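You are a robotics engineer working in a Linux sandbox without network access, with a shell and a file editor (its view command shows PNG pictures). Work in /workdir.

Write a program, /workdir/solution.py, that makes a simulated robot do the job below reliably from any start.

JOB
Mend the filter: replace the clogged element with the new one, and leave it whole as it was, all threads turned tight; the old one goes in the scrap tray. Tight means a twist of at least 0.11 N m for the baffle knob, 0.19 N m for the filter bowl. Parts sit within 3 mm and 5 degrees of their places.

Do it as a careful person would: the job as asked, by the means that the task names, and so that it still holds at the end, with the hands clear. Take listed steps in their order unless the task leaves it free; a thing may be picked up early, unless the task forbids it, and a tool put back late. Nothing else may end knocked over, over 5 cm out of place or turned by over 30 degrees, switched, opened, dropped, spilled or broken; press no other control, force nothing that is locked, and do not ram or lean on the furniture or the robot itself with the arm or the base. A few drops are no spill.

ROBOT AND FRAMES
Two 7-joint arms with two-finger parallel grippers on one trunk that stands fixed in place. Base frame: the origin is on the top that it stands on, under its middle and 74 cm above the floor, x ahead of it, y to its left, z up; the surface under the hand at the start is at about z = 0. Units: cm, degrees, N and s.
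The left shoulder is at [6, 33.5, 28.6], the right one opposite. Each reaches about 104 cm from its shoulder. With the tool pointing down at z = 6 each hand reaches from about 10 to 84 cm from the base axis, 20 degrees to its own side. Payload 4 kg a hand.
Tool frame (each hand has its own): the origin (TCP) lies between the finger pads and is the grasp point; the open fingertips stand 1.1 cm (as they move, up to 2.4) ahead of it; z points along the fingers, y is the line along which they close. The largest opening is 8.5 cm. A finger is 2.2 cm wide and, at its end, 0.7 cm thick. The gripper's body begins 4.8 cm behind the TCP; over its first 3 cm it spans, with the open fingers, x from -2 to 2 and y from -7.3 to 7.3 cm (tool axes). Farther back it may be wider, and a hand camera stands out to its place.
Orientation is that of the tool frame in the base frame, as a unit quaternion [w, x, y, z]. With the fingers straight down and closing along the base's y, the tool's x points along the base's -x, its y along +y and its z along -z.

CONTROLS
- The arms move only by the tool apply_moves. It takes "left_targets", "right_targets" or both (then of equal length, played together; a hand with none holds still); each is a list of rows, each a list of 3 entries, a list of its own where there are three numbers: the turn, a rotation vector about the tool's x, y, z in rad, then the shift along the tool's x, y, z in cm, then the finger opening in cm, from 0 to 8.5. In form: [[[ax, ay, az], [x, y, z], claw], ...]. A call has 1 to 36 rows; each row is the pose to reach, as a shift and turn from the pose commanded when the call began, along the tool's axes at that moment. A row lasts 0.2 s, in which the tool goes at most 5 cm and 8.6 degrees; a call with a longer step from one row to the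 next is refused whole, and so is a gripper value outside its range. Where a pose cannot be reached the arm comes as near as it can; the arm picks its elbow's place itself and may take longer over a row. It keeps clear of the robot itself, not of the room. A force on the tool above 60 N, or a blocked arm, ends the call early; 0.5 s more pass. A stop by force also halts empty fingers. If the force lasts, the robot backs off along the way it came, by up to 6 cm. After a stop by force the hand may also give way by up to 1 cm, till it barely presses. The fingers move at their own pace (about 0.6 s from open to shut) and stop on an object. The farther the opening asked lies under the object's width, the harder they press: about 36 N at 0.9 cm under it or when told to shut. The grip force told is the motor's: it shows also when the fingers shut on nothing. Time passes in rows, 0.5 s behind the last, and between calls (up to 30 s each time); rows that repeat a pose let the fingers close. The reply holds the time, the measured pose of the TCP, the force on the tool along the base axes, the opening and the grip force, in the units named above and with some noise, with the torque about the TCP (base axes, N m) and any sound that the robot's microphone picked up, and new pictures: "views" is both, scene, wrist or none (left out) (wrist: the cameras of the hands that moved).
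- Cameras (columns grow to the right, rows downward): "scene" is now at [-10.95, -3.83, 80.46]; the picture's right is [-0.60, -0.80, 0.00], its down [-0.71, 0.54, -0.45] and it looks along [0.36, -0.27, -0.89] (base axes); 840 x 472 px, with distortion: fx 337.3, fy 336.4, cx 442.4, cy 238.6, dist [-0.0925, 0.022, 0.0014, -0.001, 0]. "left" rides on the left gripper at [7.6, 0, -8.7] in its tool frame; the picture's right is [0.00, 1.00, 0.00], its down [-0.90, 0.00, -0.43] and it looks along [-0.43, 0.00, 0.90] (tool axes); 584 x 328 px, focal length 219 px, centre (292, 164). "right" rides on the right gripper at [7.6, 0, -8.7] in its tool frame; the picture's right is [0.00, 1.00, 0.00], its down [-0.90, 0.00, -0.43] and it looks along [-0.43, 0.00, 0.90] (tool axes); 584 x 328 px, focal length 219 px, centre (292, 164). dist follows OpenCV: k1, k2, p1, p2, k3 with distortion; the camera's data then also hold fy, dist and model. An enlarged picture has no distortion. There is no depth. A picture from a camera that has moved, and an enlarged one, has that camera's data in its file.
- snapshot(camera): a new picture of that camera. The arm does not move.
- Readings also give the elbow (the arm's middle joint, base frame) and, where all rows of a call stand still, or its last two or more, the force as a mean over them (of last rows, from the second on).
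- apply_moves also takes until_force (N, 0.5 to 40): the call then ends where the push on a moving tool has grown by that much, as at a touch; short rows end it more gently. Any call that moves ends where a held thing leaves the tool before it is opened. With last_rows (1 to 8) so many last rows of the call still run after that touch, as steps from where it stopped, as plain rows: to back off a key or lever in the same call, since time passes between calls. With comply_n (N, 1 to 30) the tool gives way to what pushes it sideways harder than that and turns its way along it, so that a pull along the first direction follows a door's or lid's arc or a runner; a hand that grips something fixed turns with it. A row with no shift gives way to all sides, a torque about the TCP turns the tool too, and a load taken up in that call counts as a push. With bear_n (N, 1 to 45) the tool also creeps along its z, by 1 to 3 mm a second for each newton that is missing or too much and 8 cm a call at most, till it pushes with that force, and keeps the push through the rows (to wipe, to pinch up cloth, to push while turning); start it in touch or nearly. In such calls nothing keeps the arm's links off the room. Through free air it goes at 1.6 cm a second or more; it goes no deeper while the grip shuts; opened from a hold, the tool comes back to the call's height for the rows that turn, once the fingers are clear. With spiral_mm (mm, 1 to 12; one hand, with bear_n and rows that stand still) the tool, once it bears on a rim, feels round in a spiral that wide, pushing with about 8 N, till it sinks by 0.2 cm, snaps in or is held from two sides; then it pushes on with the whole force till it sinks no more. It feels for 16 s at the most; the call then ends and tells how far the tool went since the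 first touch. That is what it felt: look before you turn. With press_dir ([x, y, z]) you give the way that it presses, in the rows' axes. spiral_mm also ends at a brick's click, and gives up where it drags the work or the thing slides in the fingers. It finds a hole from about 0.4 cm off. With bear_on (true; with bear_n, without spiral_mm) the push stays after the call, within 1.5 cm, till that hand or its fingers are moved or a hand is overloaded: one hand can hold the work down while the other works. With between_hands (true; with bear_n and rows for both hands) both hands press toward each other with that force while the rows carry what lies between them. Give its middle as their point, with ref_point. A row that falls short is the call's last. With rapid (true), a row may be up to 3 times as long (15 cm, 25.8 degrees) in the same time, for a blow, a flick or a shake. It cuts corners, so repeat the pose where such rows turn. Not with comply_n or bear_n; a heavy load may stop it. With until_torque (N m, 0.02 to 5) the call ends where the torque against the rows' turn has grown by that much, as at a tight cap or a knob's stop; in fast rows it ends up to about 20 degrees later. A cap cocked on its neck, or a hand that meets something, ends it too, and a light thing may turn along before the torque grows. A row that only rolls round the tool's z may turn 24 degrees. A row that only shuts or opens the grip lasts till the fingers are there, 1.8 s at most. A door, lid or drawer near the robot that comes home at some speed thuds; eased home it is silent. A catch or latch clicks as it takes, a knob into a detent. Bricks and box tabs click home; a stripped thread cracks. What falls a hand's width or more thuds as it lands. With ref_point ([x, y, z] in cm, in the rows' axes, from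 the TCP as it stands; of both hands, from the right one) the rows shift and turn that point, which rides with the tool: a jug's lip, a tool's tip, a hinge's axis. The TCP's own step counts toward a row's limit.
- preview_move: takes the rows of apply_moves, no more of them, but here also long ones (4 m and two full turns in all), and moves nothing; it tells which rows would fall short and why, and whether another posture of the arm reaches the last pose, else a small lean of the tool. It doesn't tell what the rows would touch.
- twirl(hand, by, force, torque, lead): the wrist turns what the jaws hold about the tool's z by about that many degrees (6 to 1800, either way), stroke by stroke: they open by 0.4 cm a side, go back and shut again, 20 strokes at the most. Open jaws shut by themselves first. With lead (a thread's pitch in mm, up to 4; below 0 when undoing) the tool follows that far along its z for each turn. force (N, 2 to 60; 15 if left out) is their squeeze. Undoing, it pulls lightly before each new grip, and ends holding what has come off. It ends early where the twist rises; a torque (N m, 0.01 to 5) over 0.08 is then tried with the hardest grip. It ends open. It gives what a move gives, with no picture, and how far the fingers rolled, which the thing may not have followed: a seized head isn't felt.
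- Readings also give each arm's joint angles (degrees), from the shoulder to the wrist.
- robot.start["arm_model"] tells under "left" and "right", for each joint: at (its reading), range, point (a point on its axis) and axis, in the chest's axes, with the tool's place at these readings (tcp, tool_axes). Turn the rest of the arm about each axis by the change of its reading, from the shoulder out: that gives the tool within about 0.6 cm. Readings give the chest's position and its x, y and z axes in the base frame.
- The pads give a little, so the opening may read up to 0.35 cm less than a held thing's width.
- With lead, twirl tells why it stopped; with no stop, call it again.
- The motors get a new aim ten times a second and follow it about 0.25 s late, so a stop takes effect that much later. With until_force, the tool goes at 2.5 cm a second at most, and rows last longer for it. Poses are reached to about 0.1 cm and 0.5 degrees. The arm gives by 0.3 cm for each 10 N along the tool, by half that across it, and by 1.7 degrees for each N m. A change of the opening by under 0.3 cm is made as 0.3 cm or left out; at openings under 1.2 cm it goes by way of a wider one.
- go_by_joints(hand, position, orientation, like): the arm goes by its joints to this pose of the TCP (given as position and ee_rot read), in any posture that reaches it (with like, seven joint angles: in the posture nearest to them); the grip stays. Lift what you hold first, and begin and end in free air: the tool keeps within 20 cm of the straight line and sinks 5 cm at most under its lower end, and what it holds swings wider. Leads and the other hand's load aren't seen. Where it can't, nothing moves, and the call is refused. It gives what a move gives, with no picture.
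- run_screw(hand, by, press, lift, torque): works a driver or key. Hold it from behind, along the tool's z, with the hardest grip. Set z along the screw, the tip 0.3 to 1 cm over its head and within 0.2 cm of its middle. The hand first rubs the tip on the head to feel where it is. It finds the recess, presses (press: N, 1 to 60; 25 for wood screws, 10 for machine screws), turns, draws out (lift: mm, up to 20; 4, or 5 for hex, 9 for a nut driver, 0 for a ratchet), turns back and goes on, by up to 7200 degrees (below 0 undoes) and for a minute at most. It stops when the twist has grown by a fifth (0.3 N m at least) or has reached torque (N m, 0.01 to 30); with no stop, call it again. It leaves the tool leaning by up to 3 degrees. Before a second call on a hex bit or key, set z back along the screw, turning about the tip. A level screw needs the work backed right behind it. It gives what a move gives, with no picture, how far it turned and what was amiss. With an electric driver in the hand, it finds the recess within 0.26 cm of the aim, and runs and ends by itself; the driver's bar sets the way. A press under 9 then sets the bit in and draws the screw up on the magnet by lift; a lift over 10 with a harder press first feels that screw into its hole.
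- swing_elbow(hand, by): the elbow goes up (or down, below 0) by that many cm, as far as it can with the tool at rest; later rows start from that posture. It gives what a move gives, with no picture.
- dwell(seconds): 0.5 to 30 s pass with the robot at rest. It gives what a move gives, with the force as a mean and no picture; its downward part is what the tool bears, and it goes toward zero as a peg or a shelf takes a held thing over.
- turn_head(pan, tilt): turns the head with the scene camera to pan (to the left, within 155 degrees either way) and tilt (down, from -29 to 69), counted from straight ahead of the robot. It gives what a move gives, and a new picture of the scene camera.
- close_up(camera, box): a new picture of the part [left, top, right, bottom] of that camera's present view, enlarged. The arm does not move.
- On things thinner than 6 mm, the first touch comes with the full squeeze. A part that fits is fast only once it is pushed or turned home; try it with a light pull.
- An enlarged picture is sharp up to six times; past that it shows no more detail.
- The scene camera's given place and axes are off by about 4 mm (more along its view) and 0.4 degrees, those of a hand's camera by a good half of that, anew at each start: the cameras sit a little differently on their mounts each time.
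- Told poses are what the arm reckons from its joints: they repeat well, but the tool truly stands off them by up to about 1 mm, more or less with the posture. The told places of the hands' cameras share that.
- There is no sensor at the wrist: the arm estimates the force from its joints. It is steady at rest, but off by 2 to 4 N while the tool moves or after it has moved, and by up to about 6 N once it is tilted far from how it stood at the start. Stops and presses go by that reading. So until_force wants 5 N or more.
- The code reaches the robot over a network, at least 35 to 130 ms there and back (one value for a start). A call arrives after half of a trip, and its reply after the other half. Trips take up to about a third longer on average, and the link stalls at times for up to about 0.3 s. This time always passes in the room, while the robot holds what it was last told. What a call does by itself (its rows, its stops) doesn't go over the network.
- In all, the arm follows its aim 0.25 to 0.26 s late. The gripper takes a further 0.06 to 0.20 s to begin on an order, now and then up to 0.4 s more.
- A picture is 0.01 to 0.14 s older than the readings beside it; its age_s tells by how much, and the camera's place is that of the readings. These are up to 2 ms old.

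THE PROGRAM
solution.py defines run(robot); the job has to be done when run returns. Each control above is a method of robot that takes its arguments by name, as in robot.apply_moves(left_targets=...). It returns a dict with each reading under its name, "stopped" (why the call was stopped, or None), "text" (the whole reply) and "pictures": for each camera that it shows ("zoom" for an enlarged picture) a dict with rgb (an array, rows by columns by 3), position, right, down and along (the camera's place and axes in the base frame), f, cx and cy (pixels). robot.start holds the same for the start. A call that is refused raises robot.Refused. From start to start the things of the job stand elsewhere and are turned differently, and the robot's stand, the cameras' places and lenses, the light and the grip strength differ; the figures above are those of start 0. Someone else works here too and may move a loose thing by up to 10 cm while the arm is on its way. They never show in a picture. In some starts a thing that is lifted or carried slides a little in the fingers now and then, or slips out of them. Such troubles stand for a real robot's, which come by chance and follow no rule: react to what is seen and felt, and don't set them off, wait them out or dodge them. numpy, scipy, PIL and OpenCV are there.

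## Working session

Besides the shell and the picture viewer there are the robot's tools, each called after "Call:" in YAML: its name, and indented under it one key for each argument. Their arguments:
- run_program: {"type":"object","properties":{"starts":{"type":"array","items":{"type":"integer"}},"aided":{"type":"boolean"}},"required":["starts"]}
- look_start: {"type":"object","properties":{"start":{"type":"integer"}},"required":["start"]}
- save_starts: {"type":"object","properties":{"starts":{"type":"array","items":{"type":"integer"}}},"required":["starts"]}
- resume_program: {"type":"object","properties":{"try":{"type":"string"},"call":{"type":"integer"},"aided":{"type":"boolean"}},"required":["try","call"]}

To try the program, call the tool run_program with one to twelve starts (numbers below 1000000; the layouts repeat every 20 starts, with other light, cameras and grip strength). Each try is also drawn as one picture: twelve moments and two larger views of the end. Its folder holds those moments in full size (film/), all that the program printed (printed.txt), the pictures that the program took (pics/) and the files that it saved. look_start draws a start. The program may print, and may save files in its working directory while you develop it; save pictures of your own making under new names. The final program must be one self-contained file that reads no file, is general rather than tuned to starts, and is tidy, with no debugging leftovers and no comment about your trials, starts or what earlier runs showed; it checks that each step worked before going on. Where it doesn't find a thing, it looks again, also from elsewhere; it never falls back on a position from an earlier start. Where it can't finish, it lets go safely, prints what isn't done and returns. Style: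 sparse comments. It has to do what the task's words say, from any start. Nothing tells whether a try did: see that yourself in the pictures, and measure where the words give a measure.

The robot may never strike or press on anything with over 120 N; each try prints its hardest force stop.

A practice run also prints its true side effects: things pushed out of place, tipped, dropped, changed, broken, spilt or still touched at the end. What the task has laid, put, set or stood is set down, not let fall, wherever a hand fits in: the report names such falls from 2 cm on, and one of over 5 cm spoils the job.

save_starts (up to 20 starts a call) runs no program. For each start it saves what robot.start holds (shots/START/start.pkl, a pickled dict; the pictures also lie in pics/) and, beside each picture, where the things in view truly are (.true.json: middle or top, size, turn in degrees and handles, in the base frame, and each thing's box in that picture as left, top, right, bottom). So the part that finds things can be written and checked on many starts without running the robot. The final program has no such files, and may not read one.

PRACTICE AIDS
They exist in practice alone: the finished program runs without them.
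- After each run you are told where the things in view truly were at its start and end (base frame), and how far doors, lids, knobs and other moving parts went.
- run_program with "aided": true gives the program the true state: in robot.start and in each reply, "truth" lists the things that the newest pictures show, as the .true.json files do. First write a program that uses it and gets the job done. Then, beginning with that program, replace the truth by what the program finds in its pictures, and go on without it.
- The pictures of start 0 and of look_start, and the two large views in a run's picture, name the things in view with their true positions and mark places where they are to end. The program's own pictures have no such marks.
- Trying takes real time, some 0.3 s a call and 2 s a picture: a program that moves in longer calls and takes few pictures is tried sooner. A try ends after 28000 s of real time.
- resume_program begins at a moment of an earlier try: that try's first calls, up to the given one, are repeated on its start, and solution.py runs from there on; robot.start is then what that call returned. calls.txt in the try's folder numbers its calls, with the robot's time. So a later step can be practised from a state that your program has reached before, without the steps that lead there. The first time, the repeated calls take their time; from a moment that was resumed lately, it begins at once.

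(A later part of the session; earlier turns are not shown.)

```bash
cd /workdir; cat dev/lib1.py; cat dev/e6.py
```

```text
import numpy as np, pickle, json
from scipy.spatial.transform import Rotation as Rot
np.set_printoptions(precision=2, suppress=True, linewidth=200)
DOWN = np.diag([-1.0, 1.0, -1.0])
def attitude(yaw, lean=0.0):
    return Rot.from_euler('z', yaw, degrees=True).as_matrix() @ DOWN @ Rot.from_euler('y', lean, degrees=True).as_matrix()
class Arm:
    def __init__(s, robot, hand):
        s.r=robot; s.h=hand; s.side=1 if hand=='left' else -1
        s.last=robot.start; s.truth={}; s.grip=8.5; s.sync(); s.n=0
        for t in robot.start.get('truth',[]): s.truth[t['name']]=t
    def take(s,r):
        if 'left_position' in r: s.last=r
        for t in r.get('truth', []) or []: s.truth[t['name']] = t
        return r
    @property
    def p(s): return np.array(s.last[s.h+'_position'],float)
    @property
    def R(s):
        q=s.last[s.h+'_ee_rot']; return Rot.from_quat([q[1],q[2],q[3],q[0]]).as_matrix()
    @property
    def F(s): return np.array(s.last[s.h+'_wrist_force'])
    @property
    def T(s): return np.array(s.last[s.h+'_wrist_torque'])
    @property
    def w(s): return s.last[s.h+'_gripper_width']
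    @property
    def j7(s): return s.last[s.h+'_joint angles'][6]
    def mid_yaw(s,p):
        az=np.degrees(np.arctan2(p[1]-s.side*33.5,p[0]-6))
        return az+s.side*170
    def angles(s,R):
        yaw=np.degrees(np.arctan2(-R[0,1],R[1,1])); M=attitude(yaw).T@R
        guess=s.mid_yaw(s.p)-s.side*s.j7
        return yaw+360*np.round((guess-yaw)/360), np.degrees(np.arctan2(M[0,2],M[2,2]))
    def sync(s):
        s.cp,s.cR=s.p,s.R; s.yaw,s.lean=s.angles(s.cR)
    def show(s,tag=''):
        r=s.last; y,l=s.angles(s.R)
        ex=[x for x in r['text'].split('\n') if not x.startswith(('left_','right_','time','chest','head pan','right joints','left joints','stopped'))]
        print(f"{tag:8s} t={r['time']:.1f} p={s.p} e={s.p-s.cp} yaw={y:.1f} l={l:.1f} j7={s.j7} F={s.F} Tz={s.T[2]} w={s.w} g={r[s.h+'_finger_force']}", (r['stopped'] or '')[:90], *ex)
    def play(s,poses,views='none',**kw):
        rows=[[Rot.from_matrix(s.cR.T@attitude(y,l)).as_rotvec().tolist(),(s.cR.T@(np.asarray(p,float)-s.cp)).tolist(),float(g)] for p,y,l,g in poses]
        r=s.take(s.r.apply_moves(**{s.h+'_targets':rows},views=views,**kw))
        p,y,l,g=poses[-1]; s.grip=g
        if r['stopped'] or 'bear_n' in kw or 'comply_n' in kw or 'short' in r['text']: s.sync()
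        else: s.cp,s.cR,s.yaw,s.lean=np.array(p,float),attitude(y,l),y,l
        return r
    def line(s,a,b,step=4.5,ang=8.0):
        d=np.linalg.norm(np.subtract(b[0],a[0]))
        if d<1e-6 and abs(b[2]-a[2])<1e-6 and abs(a[2])<1e-6 and ang==8.0: ang=23.5
        n=max(1,int(np.ceil(max(d/step,np.hypot(b[1]-a[1],b[2]-a[2])/ang))))
        return [(np.array(a[0])+(np.subtract(b[0],a[0]))*k/n,a[1]+(b[1]-a[1])*k/n,a[2]+(b[2]-a[2])*k/n,b[3]) for k in range(1,n+1)]
    def go(s,p=None,yaw=None,lean=None,grip=None,step=4.5,ang=8.0,via=(),hold=0,**kw):
        goal=(s.cp if p is None else np.array(p,float),s.yaw if yaw is None else yaw,s.lean if lean is None else lean,s.grip if grip is None else grip)
        a=(s.cp,s.yaw,s.lean,s.grip); poses=[]
        for b in list(via)+[goal]:
            poses+=s.line(a,b,step,ang); a=b
        poses+=[poses[-1]]*hold
        for i in range(0,len(poses),36):
            r=s.play(poses[i:i+36],**kw)
            if r['stopped']: break
        return r
    def keep(s,r,tag):
        s.n+=1
        for c,pic in r['pictures'].items():
            pickle.dump(dict(pic=pic,truth=r.get('truth'),p=s.p,R=s.R,w=s.w,tag=tag,cam=c),open(f'd{s.n:03d}_{tag}.pkl','wb'))
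        return r
    def snap(s,tag,c=None): return s.keep(s.take(s.r.snapshot(camera=c or s.h)),tag)
    def zoom(s,tag,P,half):
        R=s.R; pos=s.p+R@[7.6,0,-8.7]; d=R.T@(np.asarray(P)-pos)
        z=d@[-0.431,0,0.902]; u=292+218.7*d[1]/z; v=164+218.7*(d@[-0.902,0,-0.431])/z; k=218.7*half/z
        return s.keep(s.take(s.r.close_up(camera=s.h,box=[int(max(0,u-k*1.78)),int(max(0,v-k)),int(min(584,u+k*1.78)),int(min(328,v+k))])),tag)
    def tr(s,name):
        t=s.truth.get(name); print('    T',name, t and (t['centre'],t['yaw'],t['tilt'],t['foot_top_z']))
def unscrew(a,xy,z,shut,opn,pitch,name,probe=0):
    mid=a.mid_yaw(xy); y0,y1=mid-150,mid+150
    y0=a.yaw-a.j7-160; y1=min(y0+320,-25 if xy[0]<19 else 999)
    total=0
    for k in range(14):
        P=np.array([*xy,z]); rows=[]
        if k: rows+=[(P,a.yaw,0,shut),(P,a.yaw,0,opn)]
        rows+=a.line((P,a.yaw,0,opn),(P,y0,0,opn))
        rows+=[(P,y0,0,shut)]
        ys=y0
        if k==0 and probe:
            a.play(rows); rows=[]; a.show('grip')
            for i in range(probe):
                ys+=4; a.play([(P,ys,0,shut)]); a.show('probe')
        rows+=a.line((P,ys,0,shut),(P,y1,0,shut))
        z+=pitch*(y1-y0)/360; total+=y1-y0
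        rows+=[(np.array([*xy,z+0.27]),y1,0,shut)]
        a.play(rows); a.show(f'undo{total:.0f}')
        if a.p[2]>z+0.16 or a.last['stopped']: break
    return total,z
def screw(a,xy,shut,opn,pitch,name,total,torque):
    y1=a.yaw-a.j7-160; y0=min(y1+320,-25 if xy[0]<19 else 999)
    z=a.p[2]; done=0
    for k in range(14):
        P=np.array([*xy,z]); rows=[]
        if k:
            rows+=[(a.cp,a.yaw,0,opn),(P,a.yaw,0,opn)]
            rows+=a.line((P,a.yaw,0,opn),(P,y0,0,opn))+[(P,y0,0,shut)]
            a.play(rows); rows=[]
        ys=a.yaw; Q=P-[0,0,0.2]
        fast=done+ys-y1<total-330
        rows+=[(Q,ys,0,shut)]+a.line((Q,ys,0,shut),(Q,y1,0,shut),ang=23.5 if fast else 12)
        a.play(rows,**({} if fast else dict(until_torque=0.1))); done+=ys-a.yaw; a.show(f'do{done:.0f}')
        z=a.p[2]
        if a.last['stopped']:
            a.zoom('seat',[*xy,z-1],4); a.tr(name)
            for i in range(14):
                a.play([(a.cp,a.yaw-3,0,shut)]); a.show('probe')
                if a.T[2]>torque: break
            a.zoom('seat',[*xy,z-1],4); a.tr(name)
            break
def carry(a,xy,z,yaw=None,lean=0,top=24):
    yaw=a.yaw if yaw is None else yaw
    up=(np.array([*a.cp[:2],max(top,a.cp[2])]),a.yaw,a.lean,a.grip)
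    over=(np.array([*xy,top]),yaw,lean,a.grip)
    a.go([*xy,z],yaw,lean,via=[up,over]); a.show('carry')
def setdown(a,z,opn):
    a.go([*a.cp[:2],z-0.8],step=0.25,until_force=5); a.show('set')
    a.go(grip=opn)
def run(robot):
    L=Arm(robot,'left'); a=Arm(robot,'right')
    L.go([36,42,41],L.mid_yaw([36,42])-min(L.j7,140),via=[(np.array([*L.cp[:2],max(L.cp[2],36)]),L.yaw,0,8.5)]); L.show('away')
    a.take(L.last); a.go([min(a.cp[0],38),a.cp[1],42])
    q=Rot.from_matrix(attitude(-150)).as_quat()
    a.take(robot.go_by_joints(hand='right',position=[36,-14,38],orientation=[q[3],q[0],q[1],q[2]],like=[10,10,-30,90,8,80,-20])); a.sync(); a.show('home'); print(a.last['right_joint angles'])
    a.keep(a.take(robot.turn_head(pan=0,tilt=66)),'head')
    a.keep(a.take(robot.close_up(camera='scene',box=[230,140,650,380])),'survey')
    xy=np.array(a.truth['bowl guard']['centre'][:2])
    obs=[(xy,8),(np.array(a.truth['new element']['centre'][:2]),2),(np.array(a.truth['scrap tray'].get('top',a.truth['scrap tray'].get('centre'))[:2]),7),(np.zeros(2),6),(np.array([6,33.]),9)]
    obs+=[(xy+[dx,35],3) for dx in (5,10,15,20)]+[(xy+[26,dy],3) for dy in range(-25,26,5)]
    spots=[]
    for k in range(3):
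        best=max(((min(min(np.hypot(*(np.array([x,y])-c))-r for c,r in obs),9)-0.05*np.hypot(x-xy[0],y-xy[1]),x,y) for x in range(12,40) for y in range(-14,28) if np.hypot(x-6,y+33.5)>30))
        spots.append(np.array(best[1:],float)); obs.append((spots[-1],3))
    print('spots',spots)
    SG,SB,SK=spots
    Y=-150
    for yaw,z in ((-60,17),(-240,17),(Y,22),(Y,16)):
        a.go([*xy,z],yaw); a.show('cal'); a.zoom('cal',[*xy,13],3.6)
    a.go([*xy,10.3],step=2); a.show('at')
    a.go(grip=4.6); a.zoom('guard_on',[*xy,10],5.5)
    a.go([*xy,12.3],step=0.3); a.show('pop'); a.zoom('guard_pop',a.p,5.5); a.tr('bowl guard')
    a.go([*xy,21.5],step=1.2); a.show('lift'); a.zoom('guard_held',a.p,5.5); a.tr('bowl guard')
    carry(a,SG,6.6,top=21.5); a.zoom('guard_held',a.p,5.5); a.tr('bowl guard'); setdown(a,5.7,8.5)
    carry(a,xy,16,top=17); a.zoom('bowl_on',[*xy,12],4); a.go([*xy,10.3],step=2,grip=6.2)
    tb,zb=unscrew(a,xy,10.3,3.8,6.0,0.2,'filter bowl',probe=8)
    a.go([*xy,19],step=1.5); a.zoom('bowl_held',a.p,5.5); a.tr('filter bowl')
    carry(a,SB,6.6,Y,top=19); a.zoom('bowl_held',a.p,5.5); a.tr('filter bowl'); setdown(a,5.7,7.5)
    carry(a,xy,14.5,top=17); a.zoom('knob_on',[*xy,10.5],3); a.go([*xy,12.3],step=2,grip=4)
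    tk,zk=unscrew(a,xy,12.3,1.6,3.7,0.1,'baffle knob',probe=8)
    a.go([*xy,17],step=1.5); a.zoom('knob_held',a.p+[0,0,-2],2.5); a.tr('baffle knob')
    carry(a,SK,3.6,Y,top=17); a.zoom('knob_held',a.p+[0,0,-2],2.5); a.tr('baffle knob'); setdown(a,2.7,4.5)
    carry(a,xy,13.5,top=15); a.zoom('old_on',[*xy,9.6],3); a.go([*xy,9.8],step=2,grip=4.5); a.go(grip=2.5); a.show('old')
    a.go([*xy,16.5],step=1.2); a.show('old up'); a.zoom('old_held',a.p+[0,0,-2],3); a.tr('clogged element')
    tr=np.array(a.truth['scrap tray'].get('top',a.truth['scrap tray'].get('centre'))[:2])
    d=tr-[6,-33.5]; az=np.degrees(np.arctan2(d[1],d[0])); lean=0 if np.hypot(*d)>28 else -25
    ty=az-180 if lean else Y
    carry(a,tr,13,ty,lean,top=17); a.snap('tray'); a.tr('scrap tray'); a.tr('clogged element')
    tr=np.array(a.truth['scrap tray'].get('top',a.truth['scrap tray'].get('centre'))[:2])
    a.go([*(tr+(d/np.hypot(*d)*1.0 if lean else 0)),5.4]); setdown(a,4.0,4.0); a.go([*a.cp[:2],14]); a.snap('intray'); a.tr('clogged element')
    carry(a,xy,14,Y,top=15); a.zoom('stud',[*xy,9],3.5)
    def pick(name,z,opn,shut,yaw,zl,half):
        for k in range(3):
            P=np.array(a.truth[name]['centre'])
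            a.grip=opn
            carry(a,P[:2],zl,yaw,top=17); a.zoom('find_'+name.split()[-1],P,half); a.tr(name)
            if np.hypot(*(np.array(a.truth[name]['centre'])-P)[:2])<1: break
        P=np.array(a.truth[name]['centre'])
        a.go([*P[:2],z],step=2); a.show('at'); a.go(grip=shut); a.show('pick')
    pick('new element',3.8,5,2.5,-180,8,4)
    carry(a,xy,15.2,Y,top=16.5); a.zoom('new_held',a.p+[0,0,-2],3); a.tr('new element')
    c=np.array(a.truth['new element']['centre']); off=(c-a.p); print('off',off)
    a.go([*xy,12.5],step=0.3,until_force=5); a.show('on stud'); a.zoom('new_in',a.p+[0,0,-2],3); a.tr('new element')
    if a.last['stopped']:
        a.play([(a.cp,a.yaw,0,a.grip)]*2,bear_n=8,spiral_mm=3); a.show('spiral')
    a.go([*a.cp[:2],9.3],step=0.5,until_force=8); a.show('seated'); a.go(grip=4.5); a.go([*xy,14]); a.zoom('new_on',[*xy,9.6],3); a.tr('new element')
    y0=min(a.yaw-a.j7+160,-25 if xy[0]<19 else 999)
    pick('baffle knob',2.7,4.5,1.6,Y,7,4)
    carry(a,xy,14.2,y0,top=16); a.zoom('knob_held',a.p+[0,0,-2],2.5); a.tr('baffle knob')
    a.go([*xy,12.3],step=0.2,until_force=5); a.show('on stud'); a.zoom('knob_in',a.p+[0,0,-2],2.5); a.tr('baffle knob')
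    screw(a,xy,1.6,3.7,0.1,'baffle knob',tk-320,0.35)
    a.go(grip=4.5)
    pick('filter bowl',5.7,7.5,3.8,Y,13,5)
    carry(a,xy,18,y0,top=19); a.zoom('bowl_held',a.p,5.5); a.tr('filter bowl')
    a.go([*xy,10.3],step=0.5,until_force=6); a.show('on neck'); a.zoom('bowl_in',a.p,5.5); a.tr('filter bowl')
    screw(a,xy,3.8,6.0,0.2,'filter bowl',tb-320,0.5)
    a.go(grip=7.5)
    pick('bowl guard',5.7,8.5,4.6,Y,13,5)
    carry(a,xy,20.5,Y,top=21); a.zoom('guard_held',a.p,5.5); a.tr('bowl guard')
    a.go([*xy,10.0],step=0.5,until_force=10); a.show('guard on'); a.zoom('guard_in',a.p,5.5); a.tr('bowl guard')
    a.go(grip=8.5); a.go([*xy,17]); a.go(grip=2.8); a.zoom('guard_loose',[*xy,13],3.6); a.tr('bowl guard')
    a.go([*xy,14.5],step=0.3,until_force=8); a.show('touch')
    for k in range(5):
        a.go(a.cp-[0,0,0.3]); a.show('press')
        if 'click' in a.last['text']: break
    a.go([*xy,22]); a.zoom('end',[*xy,13],3.6); a.tr('bowl guard')
```

```bash
cd /workdir; cat dev/e6f.py; cat dev/e7.py; cat dev/e8.py; cat /tmp/t1.py; cat /tmp/t2.py; cat /tmp/t3.py; cat dev/pk.py dev/sheet.py; cat shots/0/pics/*scene*.true.json | head -c 3500
```

```text
def unscrew(a,xy,z,shut,opn,pitch,name,probe=0):
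    mid=a.mid_yaw(xy); y0,y1=mid-150,mid+150
    y0=a.yaw-a.j7-160; y1=min(y0+320,-25 if xy[0]<19 else 999)
    total=0
    for k in range(14):
        P=np.array([*xy,z]); rows=[]
        if k: rows+=[(P,a.yaw,0,shut),(P,a.yaw,0,opn)]
        rows+=a.line((P,a.yaw,0,opn),(P,y0,0,opn))
        rows+=[(P,y0,0,shut)]
        ys=y0
        if k==0 and probe:
            a.play(rows); rows=[]; a.show('grip')
            for i in range(probe):
                ys+=4; a.play([(P,ys,0,shut)]); a.show('probe')
        rows+=a.line((P,ys,0,shut),(P,y1,0,shut))
        z+=pitch*(y1-y0)/360; total+=y1-y0
        rows+=[(np.array([*xy,z+0.27]),y1,0,shut)]
        a.play(rows); a.show(f'undo{total:.0f}')
        if a.p[2]>z+0.16 or a.last['stopped']: break
    return total,z
def screw(a,xy,shut,opn,pitch,name,total,torque):
    y1=a.yaw-a.j7-160; y0=min(y1+320,-25 if xy[0]<19 else 999)
    z=a.p[2]; done=0
    for k in range(14):
        P=np.array([*xy,z]); rows=[]
        if k:
            rows+=[(a.cp,a.yaw,0,opn),(P,a.yaw,0,opn)]
            rows+=a.line((P,a.yaw,0,opn),(P,y0,0,opn))+[(P,y0,0,shut)]
            a.play(rows); rows=[]
        ys=a.yaw; Q=P-[0,0,0.2]
        fast=done+ys-y1<total-330
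        rows+=[(Q,ys,0,shut)]+a.line((Q,ys,0,shut),(Q,y1,0,shut),ang=23.5 if fast else 12)
        a.play(rows,**({} if fast else dict(until_torque=0.1))); done+=ys-a.yaw; a.show(f'do{done:.0f}')
        z=a.p[2]
        if a.last['stopped']:
            a.zoom('seat',[*xy,z-1],4); a.tr(name)
            for i in range(14):
                a.play([(a.cp,a.yaw-3,0,shut)]); a.show('probe')
                if a.T[2]>torque: break
            a.zoom('seat',[*xy,z-1],4); a.tr(name)
            break
def carry(a,xy,z,yaw=None,lean=0,top=24):
    yaw=a.yaw if yaw is None else yaw
    up=(np.array([*a.cp[:2],max(top,a.cp[2])]),a.yaw,a.lean,a.grip)
    over=(np.array([*xy,top]),yaw,lean,a.grip)
    a.go([*xy,z],yaw,lean,via=[up,over]); a.show('carry')
def setdown(a,z,opn):
    a.go([*a.cp[:2],z-0.8],step=0.25,until_force=5); a.show('set')
    a.go(grip=opn)
def brief(a,tag):
    r=a.last; y,l=a.angles(a.R)
    h=[x for x in r['text'].split('\n') if 'heard' in x]
    print(f"{tag} z={a.p[2]:.2f} yaw={y:.1f} Fz={a.F[2]} Tz={a.T[2]} w={a.w} g={r['right_finger_force']}",(r['stopped'] or '')[:30],*h)
def mean_t(a,n=4,d=0.5):
    v=[]
    for i in range(n):
        a.take(a.r.dwell(seconds=d)); v.append(float(a.T[2]))
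    return v
def run(robot):
    L=Arm(robot,'left'); a=Arm(robot,'right')
    L.go([36,42,41],L.mid_yaw([36,42])-min(L.j7,140),via=[(np.array([*L.cp[:2],max(L.cp[2],36)]),L.yaw,0,8.5)])
    a.take(L.last); a.go([min(a.cp[0],38),a.cp[1],42])
    q=Rot.from_matrix(attitude(-150)).as_quat()
    a.take(robot.go_by_joints(hand='right',position=[36,-14,38],orientation=[q[3],q[0],q[1],q[2]],like=[10,10,-30,90,8,80,-20])); a.sync()
    a.keep(a.take(robot.turn_head(pan=0,tilt=66)),'head')
    xy=np.array(a.truth['bowl guard']['centre'][:2]); Y=-150
    SG,SB=xy+[0,24],xy+[-8,16]
    a.go([*xy,17],Y); a.go([*xy,10.3],step=2); a.go(grip=4.6)
    a.go([*xy,12.3],step=0.3); brief(a,'pop'); a.go([*xy,14],step=1)
    a.go([*xy,9.0],step=0.3,until_force=12); brief(a,'back'); a.tr('bowl guard')
    for k in range(8):
        a.go(a.cp-[0,0,0.2]); brief(a,'push')
        if 'click' in a.last['text']: break
    a.zoom('guard_in',a.p,5.5); a.tr('bowl guard')
    a.go(grip=8.5); a.go([*xy,10.3]); a.go(grip=4.6)
    for k in range(6):
        a.go(a.cp+[0,0,0.2]); brief(a,'pull')
    a.go([*xy,21.5],step=1.2); carry(a,SG,6.6,top=21.5); setdown(a,5.7,8.5)
    carry(a,xy,16,top=17); a.go([*xy,10.3],step=2,grip=6.2)
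    print('free',mean_t(a),mean_t(a,3,2))
    a.go(grip=3.8); print('grip',mean_t(a))
    for k in range(8):
        a.go(yaw=a.yaw+5); brief(a,'undo')
    a.go(yaw=a.yaw+60,ang=12); a.snap('b'); a.tr('filter bowl')
    a.go(yaw=a.yaw-150,ang=12,until_torque=0.25); brief(a,'stop'); print(mean_t(a)); a.snap('b'); a.tr('filter bowl')
    for k in range(16):
        a.go(yaw=a.yaw-8); brief(a,'more')
        if 'crack' in a.last['text']: break
    a.snap('b'); a.tr('filter bowl')
    a.go(grip=6.0); a.go([*xy,10.3]); print('free',mean_t(a))
    a.go(yaw=a.yaw-a.j7-160,ang=13)
    unscrew(a,xy,10.3,3.8,6.0,0.2,'filter bowl')
    a.go([*xy,19],step=1.5); carry(a,SB,6.6,Y,top=19); setdown(a,5.7,7.5)
    carry(a,xy,14.5,top=17); a.go([*xy,12.45],step=2,grip=4); print('free',mean_t(a))
    a.go(grip=1.6); print('grip',mean_t(a))
    for k in range(8):
        a.go(yaw=a.yaw+5); brief(a,'undo')
    a.go(yaw=a.yaw+60,ang=12); a.snap('k'); a.tr('baffle knob')
    a.go(yaw=a.yaw-150,ang=12,until_torque=0.2); brief(a,'stop'); print(mean_t(a)); a.snap('k'); a.tr('baffle knob')
    for k in range(10):
        a.go(yaw=a.yaw-8); brief(a,'more')
        if 'crack' in a.last['text']: break
    a.snap('k'); a.tr('baffle knob')
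    a.go(yaw=a.yaw+130,ang=12); a.snap('k'); a.tr('baffle knob')
    a.take(robot.twirl(hand='right',by=200,torque=0.2,lead=1)); a.sync(); a.show('twirl'); a.snap('k'); a.tr('baffle knob')
def run(robot):
    L=Arm(robot,'left'); a=Arm(robot,'right')
    L.go([36,42,41],L.mid_yaw([36,42])-min(L.j7,140),via=[(np.array([*L.cp[:2],max(L.cp[2],36)]),L.yaw,0,8.5)]); 
    if L.last['stopped'] or np.linalg.norm(L.p-[36,42,41])>1: L.show('left')
    a.take(L.last); a.go([min(a.cp[0],38),a.cp[1],42])
    q=Rot.from_matrix(attitude(-150)).as_quat()
    a.take(robot.go_by_joints(hand='right',position=[36,-14,38],orientation=[q[3],q[0],q[1],q[2]],like=[10,10,-30,90,8,80,-20])); a.sync()
    print(a.last['time'],a.last['right_joint angles'])
    r=a.keep(a.take(robot.turn_head(pan=0,tilt=66)),'head')
    p=r['pictures']['scene']; P=np.array([[x,y,0] for x in (-2,52) for y in (-38,38)])-p['position']
    u=p['cx']+p['f']*(P@p['right'])/(P@p['along']); v=p['cy']+p['f']*(P@p['down'])/(P@p['along'])
    a.keep(a.take(robot.close_up(camera='scene',box=[int(max(0,u.min())),int(max(0,v.min())),int(min(840,u.max())),int(min(472,v.max()))])),'survey')
    xy=np.array(a.truth['bowl guard']['centre'][:2])
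    a.go([30,0,32],-180); a.snap('vantage')
    a.go([*xy,30],-240); a.snap('vantage')
    a.go([*(xy+[0.5,-0.4]),18],-240); a.zoom('cal',[*xy,13],4.5)
    a.go([*xy,17],-240); a.zoom('cal',[*xy,13],3.6)
    a.go([*xy,17],-60,ang=13); a.zoom('cal',[*xy,13],3.6)
    a.go([*xy,30],-60); a.snap('vantage')
    if np.abs(a.p-a.cp).max()>0.4: a.show('short')
import sys,time; sys.path.insert(0,'/workdir/src')
from vis import *
import pickle,glob
np.set_printoptions(precision=2,suppress=True,linewidth=200)
AREA=grid(np.arange(2,52,0.4),np.arange(-36,36,0.4)); 
fs=sorted(glob.glob('runs/011*/d002*')+glob.glob('runs/008*/d002*'))+sorted(glob.glob('runs/011*/d003*'))
for f in fs:
    d=pickle.load(open(f,'rb')); t0=time.time(); v=View(d['pic']); T={t['name']:t for t in d['truth']}
    xy,s=find_filter(v,AREA); c,h,ts=find_tray(v,AREA); ps=find_patches(v,NEW,AREA,(0,90)); t=T['scrap tray']
    e=T.get('new element',{}).get('centre',[0,0])
    print(f[9:22],'F',xy-T['bowl guard']['centre'][:2],round(s,2),'T',c-(t.get('centre') or t['top'])[:2],round((h-t['yaw']+90)%180-90),round(ts,2),'E',[((p.point(1.8)[:2]-e[:2]).round(1).tolist(),int(p.tilt),round(float(p.score),2)) for p in ps],round(time.time()-t0,1))
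import sys,time; sys.path.insert(0,'/workdir/src'); sys.path.insert(0,'/workdir/dev')
from vis import *
import pickle,glob
np.set_printoptions(precision=2,suppress=True,linewidth=200)
shift=pickle.load(open('/tmp/shift.pkl','rb'))
N={GUARD:'bowl guard',BOWL:'filter bowl',KNOB:'baffle knob',OLD:'clogged element',NEW:'new element'}
def load(s,n): return pickle.load(open(glob.glob(f'runs/008_start{s}/d{n:03d}*')[0],'rb'))
for n,part in ((36,GUARD),(31,BOWL),(26,KNOB),(22,NEW),(11,BOWL),(14,KNOB),(17,OLD),(25,NEW),(40,GUARD)):
    o=[]
    for s in (3,10,14,18):
        d=load(s,n); v=View(d['pic'],d['R']@shift[s],View(load(s,20)['pic']).table); t=[t for t in d['truth'] if t['name']==N[part]][0]
        foot=np.r_[t['centre'][:2],t['foot_top_z'][0]]; v.scale=v.f/np.linalg.norm(foot+[0,0,part.height]-v.eye); t0=time.time(); p=fit_upright(v,part,foot+[0.7,-0.9,0],1.6)
        o.append(f"{(p.foot-foot)[:2]} {p.score:.2f} {patch_score(v,part,p.foot[None],p.axis[None])[0]:.2f}")
    print(n,part.name,' | '.join(o),round(time.time()-t0,1))
for ns,part in (((8,9,10,37),GUARD),((12,13,32),BOWL),((15,16,27),KNOB),((18,),OLD),((23,),NEW)):
  for n in ns:
    o=[]
    for s in (3,10,14,18):
        d=load(s,n); v=View(d['pic'],d['R']@shift[s],View(load(s,20)['pic']).table); t=[t for t in d['truth'] if t['name']==N[part]][0]
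        v.scale=v.f/np.linalg.norm(d['p']-v.eye); t0=time.time(); p=fit_held(v,part,d['p'],d['R'],Pose(np.array([0,0,part.grip_height]),-UP))
        H=9.2 if part is BOWL else 8.4 if part is GUARD else part.height
        c=d['R'].T@(np.array(t['centre'])-d['p'])
        o.append(f"{p.point(H/2)-c} {np.degrees(np.arctan2(p.axis[0],-p.axis[2])):.1f}/{t['tilt']} {p.score:.2f}")
    print(n,part.name[:5],' | '.join(o),round(time.time()-t0,1))
import sys,time; sys.path.insert(0,'/workdir/src'); sys.path.insert(0,'/workdir/dev')
from vis import *
import pickle,glob,dataclasses
np.set_printoptions(precision=2,suppress=True,linewidth=200)
shift=pickle.load(open('/tmp/shift.pkl','rb'))
bias={3:(0.02,-0.07,0),10:(0.04,0.07,0),14:(0.06,0.05,0),18:(-0.04,-0.07,0)}
def load(s,n): return pickle.load(open(glob.glob(f'runs/008_start{s}/d{n:03d}*')[0],'rb'))
D=[]
for n in (15,16,27,28):
    for s in (3,10,14,18):
        d=load(s,n); v=View(d['pic'],d['R']@shift[s],View(load(s,20)['pic']).table); t=[t for t in d['truth'] if t['name']=='baffle knob'][0]
        v.scale=v.f/np.linalg.norm(d['p']-v.eye); D.append((v,d,d['R'].T@(np.array(t['centre'])+bias[s]-d['p'])))
for r,z,zf in ((1.25,1.5,0.35),(1.22,1.5,0.35),(1.22,1.42,0.35),(1.18,1.55,0.35),(1.25,1.42,0.35),(1.22,1.42,0.25)):
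    part=dataclasses.replace(KNOB,edges=((1.7, 0.0, 'foot'), (1.7, zf, 'wall'), (r, z, 'top star'), (0.32, 1.58, 'top hole')))
    E=[]
    for v,d,c in D:
        p=fit_held(v,part,d['p'],d['R'],Pose(np.array([0,0,part.grip_height]),-UP)); E.append([*(p.point(0.8)-c),np.degrees(np.arctan2(p.axis[0],-p.axis[2])),p.score])
    print(r,z,zf,np.mean(E,0),np.std(E,0),np.abs(E).max(0))
import sys,pickle,numpy as np
from PIL import Image, ImageDraw
def sheet(out,cols,w,items):
    h=int(w*0.565); rows=(len(items)+cols-1)//cols
    W=Image.new('RGB',(cols*w,rows*h))
    for i,(name,rgb) in enumerate(items):
        im=Image.fromarray(rgb); k=min(w/im.width,h/im.height); im=im.resize((int(im.width*k),int(im.height*k)),Image.LANCZOS)
        ImageDraw.Draw(im).text((2,2),name,fill=(255,255,0))
        W.paste(im,((i%cols)*w,(i//cols)*h))
    W.save(out)
if __name__=='__main__':
    sheet(sys.argv[1],int(sys.argv[2]),int(sys.argv[3]),[(f[-40:],pickle.load(open(f,'rb'))['pic']['rgb']) for f in sys.argv[4:]])
import sys
from PIL import Image, ImageDraw
out=sys.argv[1]; cols=int(sys.argv[2]); w=int(sys.argv[3]); fs=sys.argv[4:]
h=int(w*0.565); rows=(len(fs)+cols-1)//cols
W=Image.new('RGB',(cols*w,rows*h))
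for i,f in enumerate(fs):
    im=Image.open(f).convert('RGB'); k=min(w/im.width,h/im.height); im=im.resize((int(im.width*k),int(im.height*k)),Image.LANCZOS)
    ImageDraw.Draw(im).text((2,2),'/'.join(f.split('/')[-3:]),fill=(255,255,0))
    W.paste(im,((i%cols)*w,(i//cols)*h))
W.save(out)
{"time_s": 0.0, "things": [{"name": "new element", "centre": [40.1, 0.9, 1.8], "size": [2.8, 2.8, 3.6], "yaw": -91.0, "tilt": 0, "foot_top_z": [0.0, 3.6], "box": [305, 237, 320, 252]}, {"name": "filter bowl", "centre": [26.0, -2.0, 9.2], "size": [4.9, 4.9, 9.2], "yaw": -90.0, "tilt": 0, "foot_top_z": [4.6, 13.8], "box": [331, 258, 354, 283]}, {"name": "bowl guard", "centre": [26.0, -2.0, 8.8], "size": [5.7, 5.7, 8.4], "yaw": -90.0, "tilt": 0, "foot_top_z": [4.6, 13.0], "box": [323, 250, 357, 287]}, {"name": "scrap tray", "top": [12.7, -3.9, 0.4], "size": [10.4, 7.4], "yaw": -112.0}, {"name": "leaflet", "centre": [57.7, -5.3, 13.3], "size": [42.0, 19.3, 26.5], "yaw": -86.0, "tilt": 0, "foot_top_z": [0.0, 26.5], "box": [172, 76, 383, 258]}, {"name": "push-in bulb", "centre": [45.5, 33.1, 3.2], "size": [1.7, 1.7, 5.0], "yaw": -90.0, "tilt": 0, "foot_top_z": [0.7, 5.7], "box": [178, 292, 194, 303]}, {"name": "socket sleeve", "centre": [39.4, 32.8, 1.3], "size": [2.4, 2.4, 2.5], "yaw": -90.0, "tilt": 0, "foot_top_z": [0.0, 2.5], "box": [192, 312, 208, 325]}, {"name": "push-in bulb", "centre": [45.5, 38.9, 3.2], "size": [1.7, 1.7, 5.0], "yaw": -90.0, "tilt": 0, "foot_top_z": [0.7, 5.7], "box": [155, 305, 172, 316]}, {"name": "socket sleeve", "centre": [39.1, 38.6, 1.3], "size": [2.4, 2.4, 2.5], "yaw": -90.0, "tilt": 0, "foot_top_z": [0.0, 2.5], "box": [171, 327, 187, 339]}, {"name": "push-in bulb", "centre": [45.5, 44.7, 3.2], "size": [1.7, 1.7, 5.0], "yaw": -90.0, "tilt": 0, "foot_top_z": [0.7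, 5.7], "box": [132, 319, 151, 330]}, {"name": "spacer ring", "centre": [33.2, 39.1, 0.5], "size": [2.5, 2.5, 0.9], "yaw": -90.0, "tilt": 0, "foot_top_z": [0.0, 0.9], "box": [180, 349, 194, 362]}]}
```

View /workdir/start0/pics/000_scene.png

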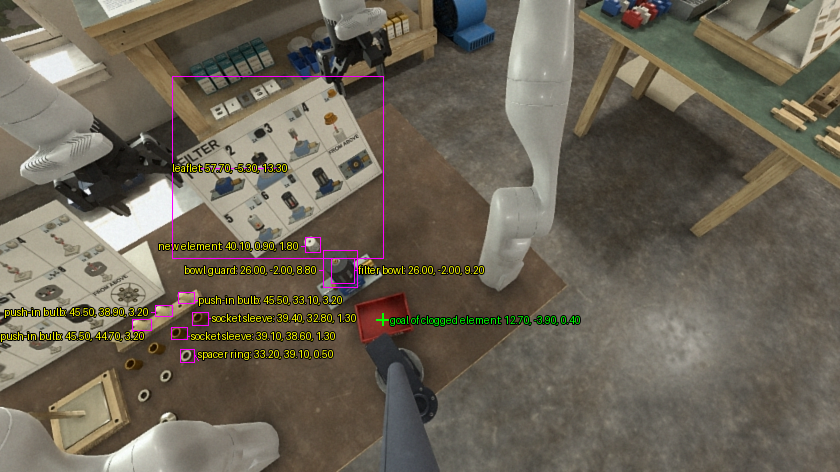

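```bash
cd /workdir; python3 dev/pk.py /tmp/a.png 4 480 runs/011*/d002*; ls runs/008_start3/*.pkl | xargs -n1 basename | tr '\n' ' '; python3 dev/pk.py /tmp/b.png 6 320 runs/008_start10/d0{03,05,06,07,10,11,12,14,15,17,18,19,20,21,22,23,24,25,26,27,28,31,33,36}*.pkl; cat runs/008_start10/printed.txt | cut -c1-150 | head -70
```

```text
d001_head.pkl d002_survey.pkl d003_cal.pkl d004_cal.pkl d005_cal.pkl d006_cal.pkl d007_guard_on.pkl d008_guard_pop.pkl d009_guard_held.pkl d010_guard_held.pkl d011_bowl_on.pkl d012_bowl_held.pkl d013_bowl_held.pkl d014_knob_on.pkl d015_knob_held.pkl d016_knob_held.pkl d017_old_on.pkl d018_old_held.pkl d019_tray.pkl d020_intray.pkl d021_stud.pkl d022_find_element.pkl d023_new_held.pkl d024_new_in.pkl d025_new_on.pkl d026_find_knob.pkl d027_knob_held.pkl d028_knob_in.pkl d029_seat.pkl d030_seat.pkl d031_find_bowl.pkl d032_bowl_held.pkl d033_bowl_in.pkl d034_seat.pkl d035_seat.pkl d036_find_guard.pkl d037_guard_held.pkl d038_guard_in.pkl d039_guard_loose.pkl d040_end.pkl away     t=3.1 p=[36.02 41.98 41.04] e=[ 0.02 -0.02  0.04] yaw=46.3 l=-0.0 j7=150.3 F=[-1.  -1.   1.3] Tz=-0.04 w=8.52 g=0.1 
home     t=12.9 p=[ 36.   -14.    37.97] e=[0. 0. 0.] yaw=-149.8 l=-0.1 j7=-7.6 F=[0.1 0.2 0.3] Tz=0.03 w=8.52 g=0.1 
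[0.1, 8.1, -37.7, 86.2, 5.1, 87.5, -7.6]
spots [array([29., 13.]), array([13., 13.]), array([21., 22.])]
cal      t=17.6 p=[20.93 -1.87 17.07] e=[-0.07  0.13  0.07] yaw=-60.3 l=0.2 j7=29.6 F=[0.5 0.1 1.7] Tz=0.04 w=8.52 g=0.1 
cal      t=22.9 p=[21.03 -1.89 17.1 ] e=[0.03 0.11 0.1 ] yaw=-240.0 l=-0.4 j7=-127.0 F=[ 0.2 -1.6  0.5] Tz=-0.04 w=8.52 g=0.1 
cal      t=25.9 p=[21.05 -1.89 22.08] e=[0.05 0.11 0.08] yaw=-150.3 l=-0.1 j7=-40.9 F=[ 0.7 -0.6 -0.8] Tz=0.01 w=8.52 g=0.1 
cal      t=27.0 p=[20.98 -1.84 16.05] e=[-0.02  0.16  0.05] yaw=-150.2 l=-0.2 j7=-44.7 F=[-0.2 -1.2  0.4] Tz=0.04 w=8.52 g=0.2 
at       t=28.2 p=[20.93 -1.88 10.39] e=[-0.07  0.12  0.09] yaw=-150.3 l=-0.2 j7=-49.1 F=[-1.  -1.3 -0.5] Tz=-0.04 w=8.52 g=0.1 
pop      t=31.7 p=[21.02 -1.9  12.52] e=[0.02 0.1  0.22] yaw=-150.2 l=-0.2 j7=-47.5 F=[ 0.  -5.2 -0.9] Tz=-0.11 w=5.6 g=32.2  heard: pop
    T bowl guard ([21.0, -1.9, 10.7], -91.0, 1, [6.5, 15.0])
lift     t=33.9 p=[21.05 -1.89 21.63] e=[0.05 0.11 0.13] yaw=-150.2 l=-0.1 j7=-41.0 F=[ 0.1 -1.1 -1.5] Tz=-0.01 w=5.6 g=32.1 
    T bowl guard ([21.0, -1.9, 19.8], -91.0, 1, [15.5, 24.1])
carry    t=36.4 p=[29.06 13.22  6.68] e=[0.06 0.22 0.08] yaw=-150.2 l=-0.1 j7=-47.6 F=[ 0.1 -1.4  0.1] Tz=-0.05 w=5.6 g=32.4 
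    T bowl guard ([29.0, 13.2, 4.9], -91.0, 1, [0.6, 9.1])
set      t=38.1 p=[29.08 13.2   6.05] e=[0. 0. 0.] yaw=-150.2 l=-0.2 j7=-47.7 F=[-0.2 -0.1  1.7] Tz=0.1 w=5.6 g=32.1 stopped in row 5 (right hand): th
carry    t=41.7 p=[20.9  -2.14 15.94] e=[-0.1  -0.14 -0.06] yaw=-150.2 l=0.1 j7=-45.2 F=[ 1.5  0.3 -0.9] Tz=-0.03 w=8.52 g=0.0 
grip     t=46.0 p=[21.03 -2.02 10.25] e=[ 0.03 -0.02 -0.05] yaw=-260.7 l=-0.1 j7=-98.4 F=[ 2.7 -0.3  0.7] Tz=-0.12 w=4.8 g=32.8 
probe    t=46.8 p=[21.04 -2.02 10.25] e=[ 0.04 -0.02 -0.05] yaw=-256.9 l=-0.3 j7=-95.6 F=[ 2.3 -1.   0.3] Tz=-0.36 w=4.8 g=32.5 
probe    t=47.6 p=[21.04 -2.02 10.26] e=[ 0.04 -0.02 -0.04] yaw=-252.9 l=-0.1 j7=-92.4 F=[ 3.2 -2.   0.8] Tz=-0.36 w=4.8 g=33.3 
probe    t=48.4 p=[21.05 -2.01 10.26] e=[ 0.05 -0.01 -0.04] yaw=-249.0 l=0.0 j7=-89.6 F=[ 2.7 -1.9  0.1] Tz=-0.35 w=4.8 g=32.7 
probe    t=49.2 p=[21.05 -2.01 10.26] e=[ 0.05 -0.01 -0.04] yaw=-245.0 l=-0.0 j7=-86.4 F=[ 3.  -0.3  1. ] Tz=-0.33 w=4.8 g=32.5 
probe    t=50.0 p=[21.05 -2.01 10.26] e=[ 0.05 -0.01 -0.04] yaw=-240.9 l=0.0 j7=-83.4 F=[3.3 0.8 0.3] Tz=-0.22 w=4.8 g=32.1 
probe    t=50.7 p=[21.06 -2.01 10.27] e=[ 0.06 -0.01 -0.03] yaw=-236.7 l=-0.0 j7=-80.0 F=[2.7 0.1 1.7] Tz=-0.17 w=4.8 g=32.5 
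probe    t=51.5 p=[21.06 -2.01 10.27] e=[ 0.06 -0.01 -0.03] yaw=-232.5 l=0.0 j7=-76.8 F=[2.7 0.1 0.4] Tz=-0.05 w=4.8 g=32.5 
probe    t=52.3 p=[21.07 -2.   10.27] e=[ 0.07  0.   -0.03] yaw=-228.7 l=0.0 j7=-73.8 F=[3.7 0.6 0.4] Tz=-0.03 w=4.8 g=33.1 
undo320  t=56.8 p=[21.04 -2.06 10.41] e=[ 0.04 -0.06 -0.34] yaw=59.5 l=-0.4 j7=112.3 F=[ 1.1  2.3 -8.5] Tz=0.01 w=4.8 g=32.3 
undo640  t=67.5 p=[21.03 -2.08 10.67] e=[ 0.03 -0.08 -0.26] yaw=59.6 l=-0.2 j7=111.8 F=[ 4.2  1.6 -5. ] Tz=-0.06 w=4.84 g=34.1 
undo960  t=78.1 p=[21.03 -2.1  11.02] e=[ 0.03 -0.1  -0.08] yaw=59.7 l=-0.2 j7=114.8 F=[-0.7  0.8 -0.8] Tz=-0.13 w=4.84 g=33.7 
    T filter bowl ([20.9, -2.0, 18.0], 150.0, 1, [13.3, 22.6])
carry    t=86.7 p=[12.98 12.93  6.54] e=[-0.02 -0.07 -0.06] yaw=-149.7 l=0.3 j7=-68.6 F=[ 0.8 -0.7  0.4] Tz=0.03 w=4.84 g=33.3 
    T filter bowl ([12.9, 12.8, 5.5], -59.0, 0, [0.9, 10.1])
set      t=88.6 p=[12.96 12.95  5.64] e=[0. 0. 0.] yaw=-149.7 l=0.1 j7=-68.9 F=[ 0.6 -1.8  1.5] Tz=-0.03 w=4.84 g=33.9 stopped in row 6 (right hand): 
carry    t=92.0 p=[20.96 -2.11 14.43] e=[-0.04 -0.11 -0.07] yaw=-149.7 l=0.1 j7=-46.0 F=[ 0.  -0.3  0.5] Tz=0.03 w=7.56 g=0.0 
grip     t=96.5 p=[21.05 -2.03 12.43] e=[ 0.05 -0.03  0.13] yaw=-262.0 l=-0.5 j7=-104.9 F=[-0.4  0.3  3.6] Tz=0.03 w=2.56 g=30.4 
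probe    t=97.3 p=[21.05 -2.   12.41] e=[0.05 0.   0.11] yaw=-258.4 l=-0.4 j7=-102.1 F=[ 0.3 -0.8  4.7] Tz=-0.24 w=2.52 g=29.3 
probe    t=98.1 p=[21.05 -2.03 12.4 ] e=[ 0.05 -0.03  0.1 ] yaw=-254.6 l=-0.3 j7=-99.4 F=[1.  0.7 1.1] Tz=-0.15 w=2.52 g=28.5 
probe    t=99.3 p=[21.06 -2.03 12.4 ] e=[ 0.06 -0.03  0.1 ] yaw=-249.9 l=-0.2 j7=-95.8 F=[ 1.7 -0.9  2.8] Tz=0.03 w=2.52 g=35.9 
probe    t=100.1 p=[21.07 -2.02 12.4 ] e=[ 0.07 -0.02  0.1 ] yaw=-245.9 l=-0.2 j7=-92.6 F=[ 2.8 -0.9  2.9] Tz=-0.07 w=2.52 g=36.9 
probe    t=101.0 p=[21.07 -2.02 12.4 ] e=[ 0.07 -0.02  0.1 ] yaw=-242.0 l=-0.1 j7=-89.6 F=[ 3.1 -0.5  2.9] Tz=-0.09 w=2.52 g=36.2 
probe    t=101.8 p=[21.07 -2.02 12.4 ] e=[ 0.07 -0.02  0.1 ] yaw=-238.3 l=-0.1 j7=-86.7 F=[ 3.  -0.9  1.9] Tz=-0.06 w=2.52 g=36.7 
probe    t=102.5 p=[21.08 -2.02 12.4 ] e=[ 0.08 -0.02  0.1 ] yaw=-234.3 l=-0.2 j7=-83.6 F=[ 3.2 -0.2  0.8] Tz=0.03 w=2.52 g=36.5 
probe    t=103.3 p=[21.08 -2.01 12.4 ] e=[ 0.08 -0.01  0.1 ] yaw=-230.2 l=0.0 j7=-80.5 F=[3.3 0.3 3.6] Tz=-0.03 w=2.52 g=36.4 
undo320  t=107.9 p=[21.04 -2.05 12.47] e=[ 0.04 -0.05 -0.19] yaw=58.2 l=-0.5 j7=115.9 F=[ 2.8  2.1 -2.3] Tz=0.0 w=2.52 g=36.0 
undo640  t=118.6 p=[21.01 -2.07 12.58] e=[ 0.01 -0.07 -0.17] yaw=58.2 l=-0.3 j7=107.6 F=[ 3.1  0.6 -2.5] Tz=0.07 w=2.56 g=31.6 
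undo960  t=129.2 p=[21.03 -2.02 12.66] e=[ 0.03 -0.02 -0.18] yaw=58.2 l=-0.4 j7=115.6 F=[ 2.7  0.2 -1.3] Tz=-0.03 w=2.56 g=33.0 
undo1280 t=140.0 p=[21.06 -2.03 12.76] e=[ 0.06 -0.03 -0.17] yaw=58.0 l=-0.4 j7=109.3 F=[ 1.3  0.  -3.2] Tz=-0.08 w=2.52 g=31.5 
undo1600 t=150.8 p=[21.04 -2.02 12.85] e=[ 0.04 -0.02 -0.16] yaw=58.2 l=-0.4 j7=110.0 F=[ 1.3  2.8 -3.3] Tz=-0.03 w=2.6 g=31.2 
undo1920 t=161.4 p=[21.01 -2.09 12.93] e=[ 0.01 -0.09 -0.17] yaw=57.8 l=-0.3 j7=109.4 F=[ 2.4  1.5 -3.1] Tz=-0.11 w=2.56 g=33.2 
undo2240 t=172.6 p=[20.98 -2.04 13.13] e=[-0.02 -0.04 -0.06] yaw=58.0 l=-0.4 j7=112.3 F=[ 2.2 -0.2  0.1] Tz=-0.15 w=2.52 g=31.9 
    T baffle knob ([20.9, -2.0, 15.0], -17.0, 0, [14.2, 15.8])
carry    t=180.6 p=[21.02 21.99  3.65] e=[ 0.02 -0.01  0.05] yaw=-150.1 l=0.1 j7=-62.0 F=[-0.9  0.5  0. ] Tz=-0.16 w=2.52 g=31.4 
    T baffle knob ([20.9, 21.9, 1.6], 134.0, 1, [0.8, 2.4])
set      t=182.4 p=[21.11 22.01  2.84] e=[0. 0. 0.] yaw=-150.1 l=0.0 j7=-61.9 F=[-0.2  0.5  1. ] Tz=-0.06 w=2.52 g=31.7 stopped in row 6 (right hand):
carry    t=186.3 p=[20.86 -2.17 13.45] e=[-0.14 -0.17 -0.05] yaw=-150.1 l=0.0 j7=-51.5 F=[-0.7 -1.8  0.8] Tz=-0.02 w=4.52 g=0.0 
old      t=188.3 p=[20.87 -2.05  9.77] e=[-0.13 -0.05 -0.03] yaw=-150.1 l=0.0 j7=-55.3 F=[-0.6  0.4 -0.2] Tz=-0.05 w=2.8 g=17.4 
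old up   t=190.1 p=[20.88 -2.11 16.46] e=[-0.12 -0.11 -0.04] yaw=-150.1 l=0.1 j7=-48.4 F=[-0.4  1.1  0. ] Tz=-0.13 w=2.8 g=17.8 
    T clogged element ([21.0, -2.0, 14.5], -90.0, 0, [12.7, 16.3])
carry    t=192.3 p=[ 30.81 -19.53  12.97] e=[-0.19 -0.13 -0.03] yaw=-150.2 l=0.1 j7=-9.8 F=[ 0.1 -0.3  0.5] Tz=-0.15 w=2.8 g=17.7 
    T scrap tray ([31.0, -19.4, 1.4], -108.0, 0, [0.0, 2.8])
    T clogged element ([30.9, -19.4, 11.0], -90.0, 0, [9.2, 12.8])
set      t=195.5 p=[ 30.83 -19.46   4.16] e=[0. 0. 0.] yaw=-150.1 l=0.1 j7=-20.8 F=[-0.7 -0.1 -0.9] Tz=-0.01 w=2.8 g=17.5 stopped in row 7 (right hand
    T clogged element ([31.0, -19.3, 2.2], -90.0, 0, [0.4, 4.0])
carry    t=200.1 p=[20.98 -2.01 14.  ] e=[-0.02 -0.01  0.  ] yaw=-150.1 l=0.1 j7=-49.6 F=[ 0.2 -0.1  0.2] Tz=-0.06 w=4.0 g=0.1 
carry    t=202.3 p=[ 8.47 -3.3   7.99] e=[-0.03  0.   -0.01] yaw=-180.1 l=0.0 j7=-96.3 F=[-1.5 -0.5  1.1] Tz=-0.02 w=5.0 g=0.1 
    T new element ([8.5, -3.3, 1.8], -42.0, 0, [0.0, 3.6])
at       t=203.6 p=[ 8.52 -3.35  3.75] e=[ 0.02 -0.05 -0.05] yaw=-180.0 l=-0.0 j7=-98.6 F=[-0.1 -0.1  0.1] Tz=-0.05 w=5.0 g=0.1 
pick     t=204.6 p=[ 8.52 -3.33  3.78] e=[ 0.02 -0.03 -0.02] yaw=-179.9 l=-0.0 j7=-98.6 F=[-0.5 -0.1 -0.2] Tz=-0.09 w=2.72 g=17.6 
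carry    t=206.8 p=[21.   -2.03 15.23] e=[ 0.   -0.03  0.03] yaw=-150.2 l=0.2 j7=-49.8 F=[-1.   0.9  0.5] Tz=-0.11 w=2.72 g=17.0 
    T new element ([21.0, -2.0, 13.2], -13.0, 0, [11.4, 15.0])
```

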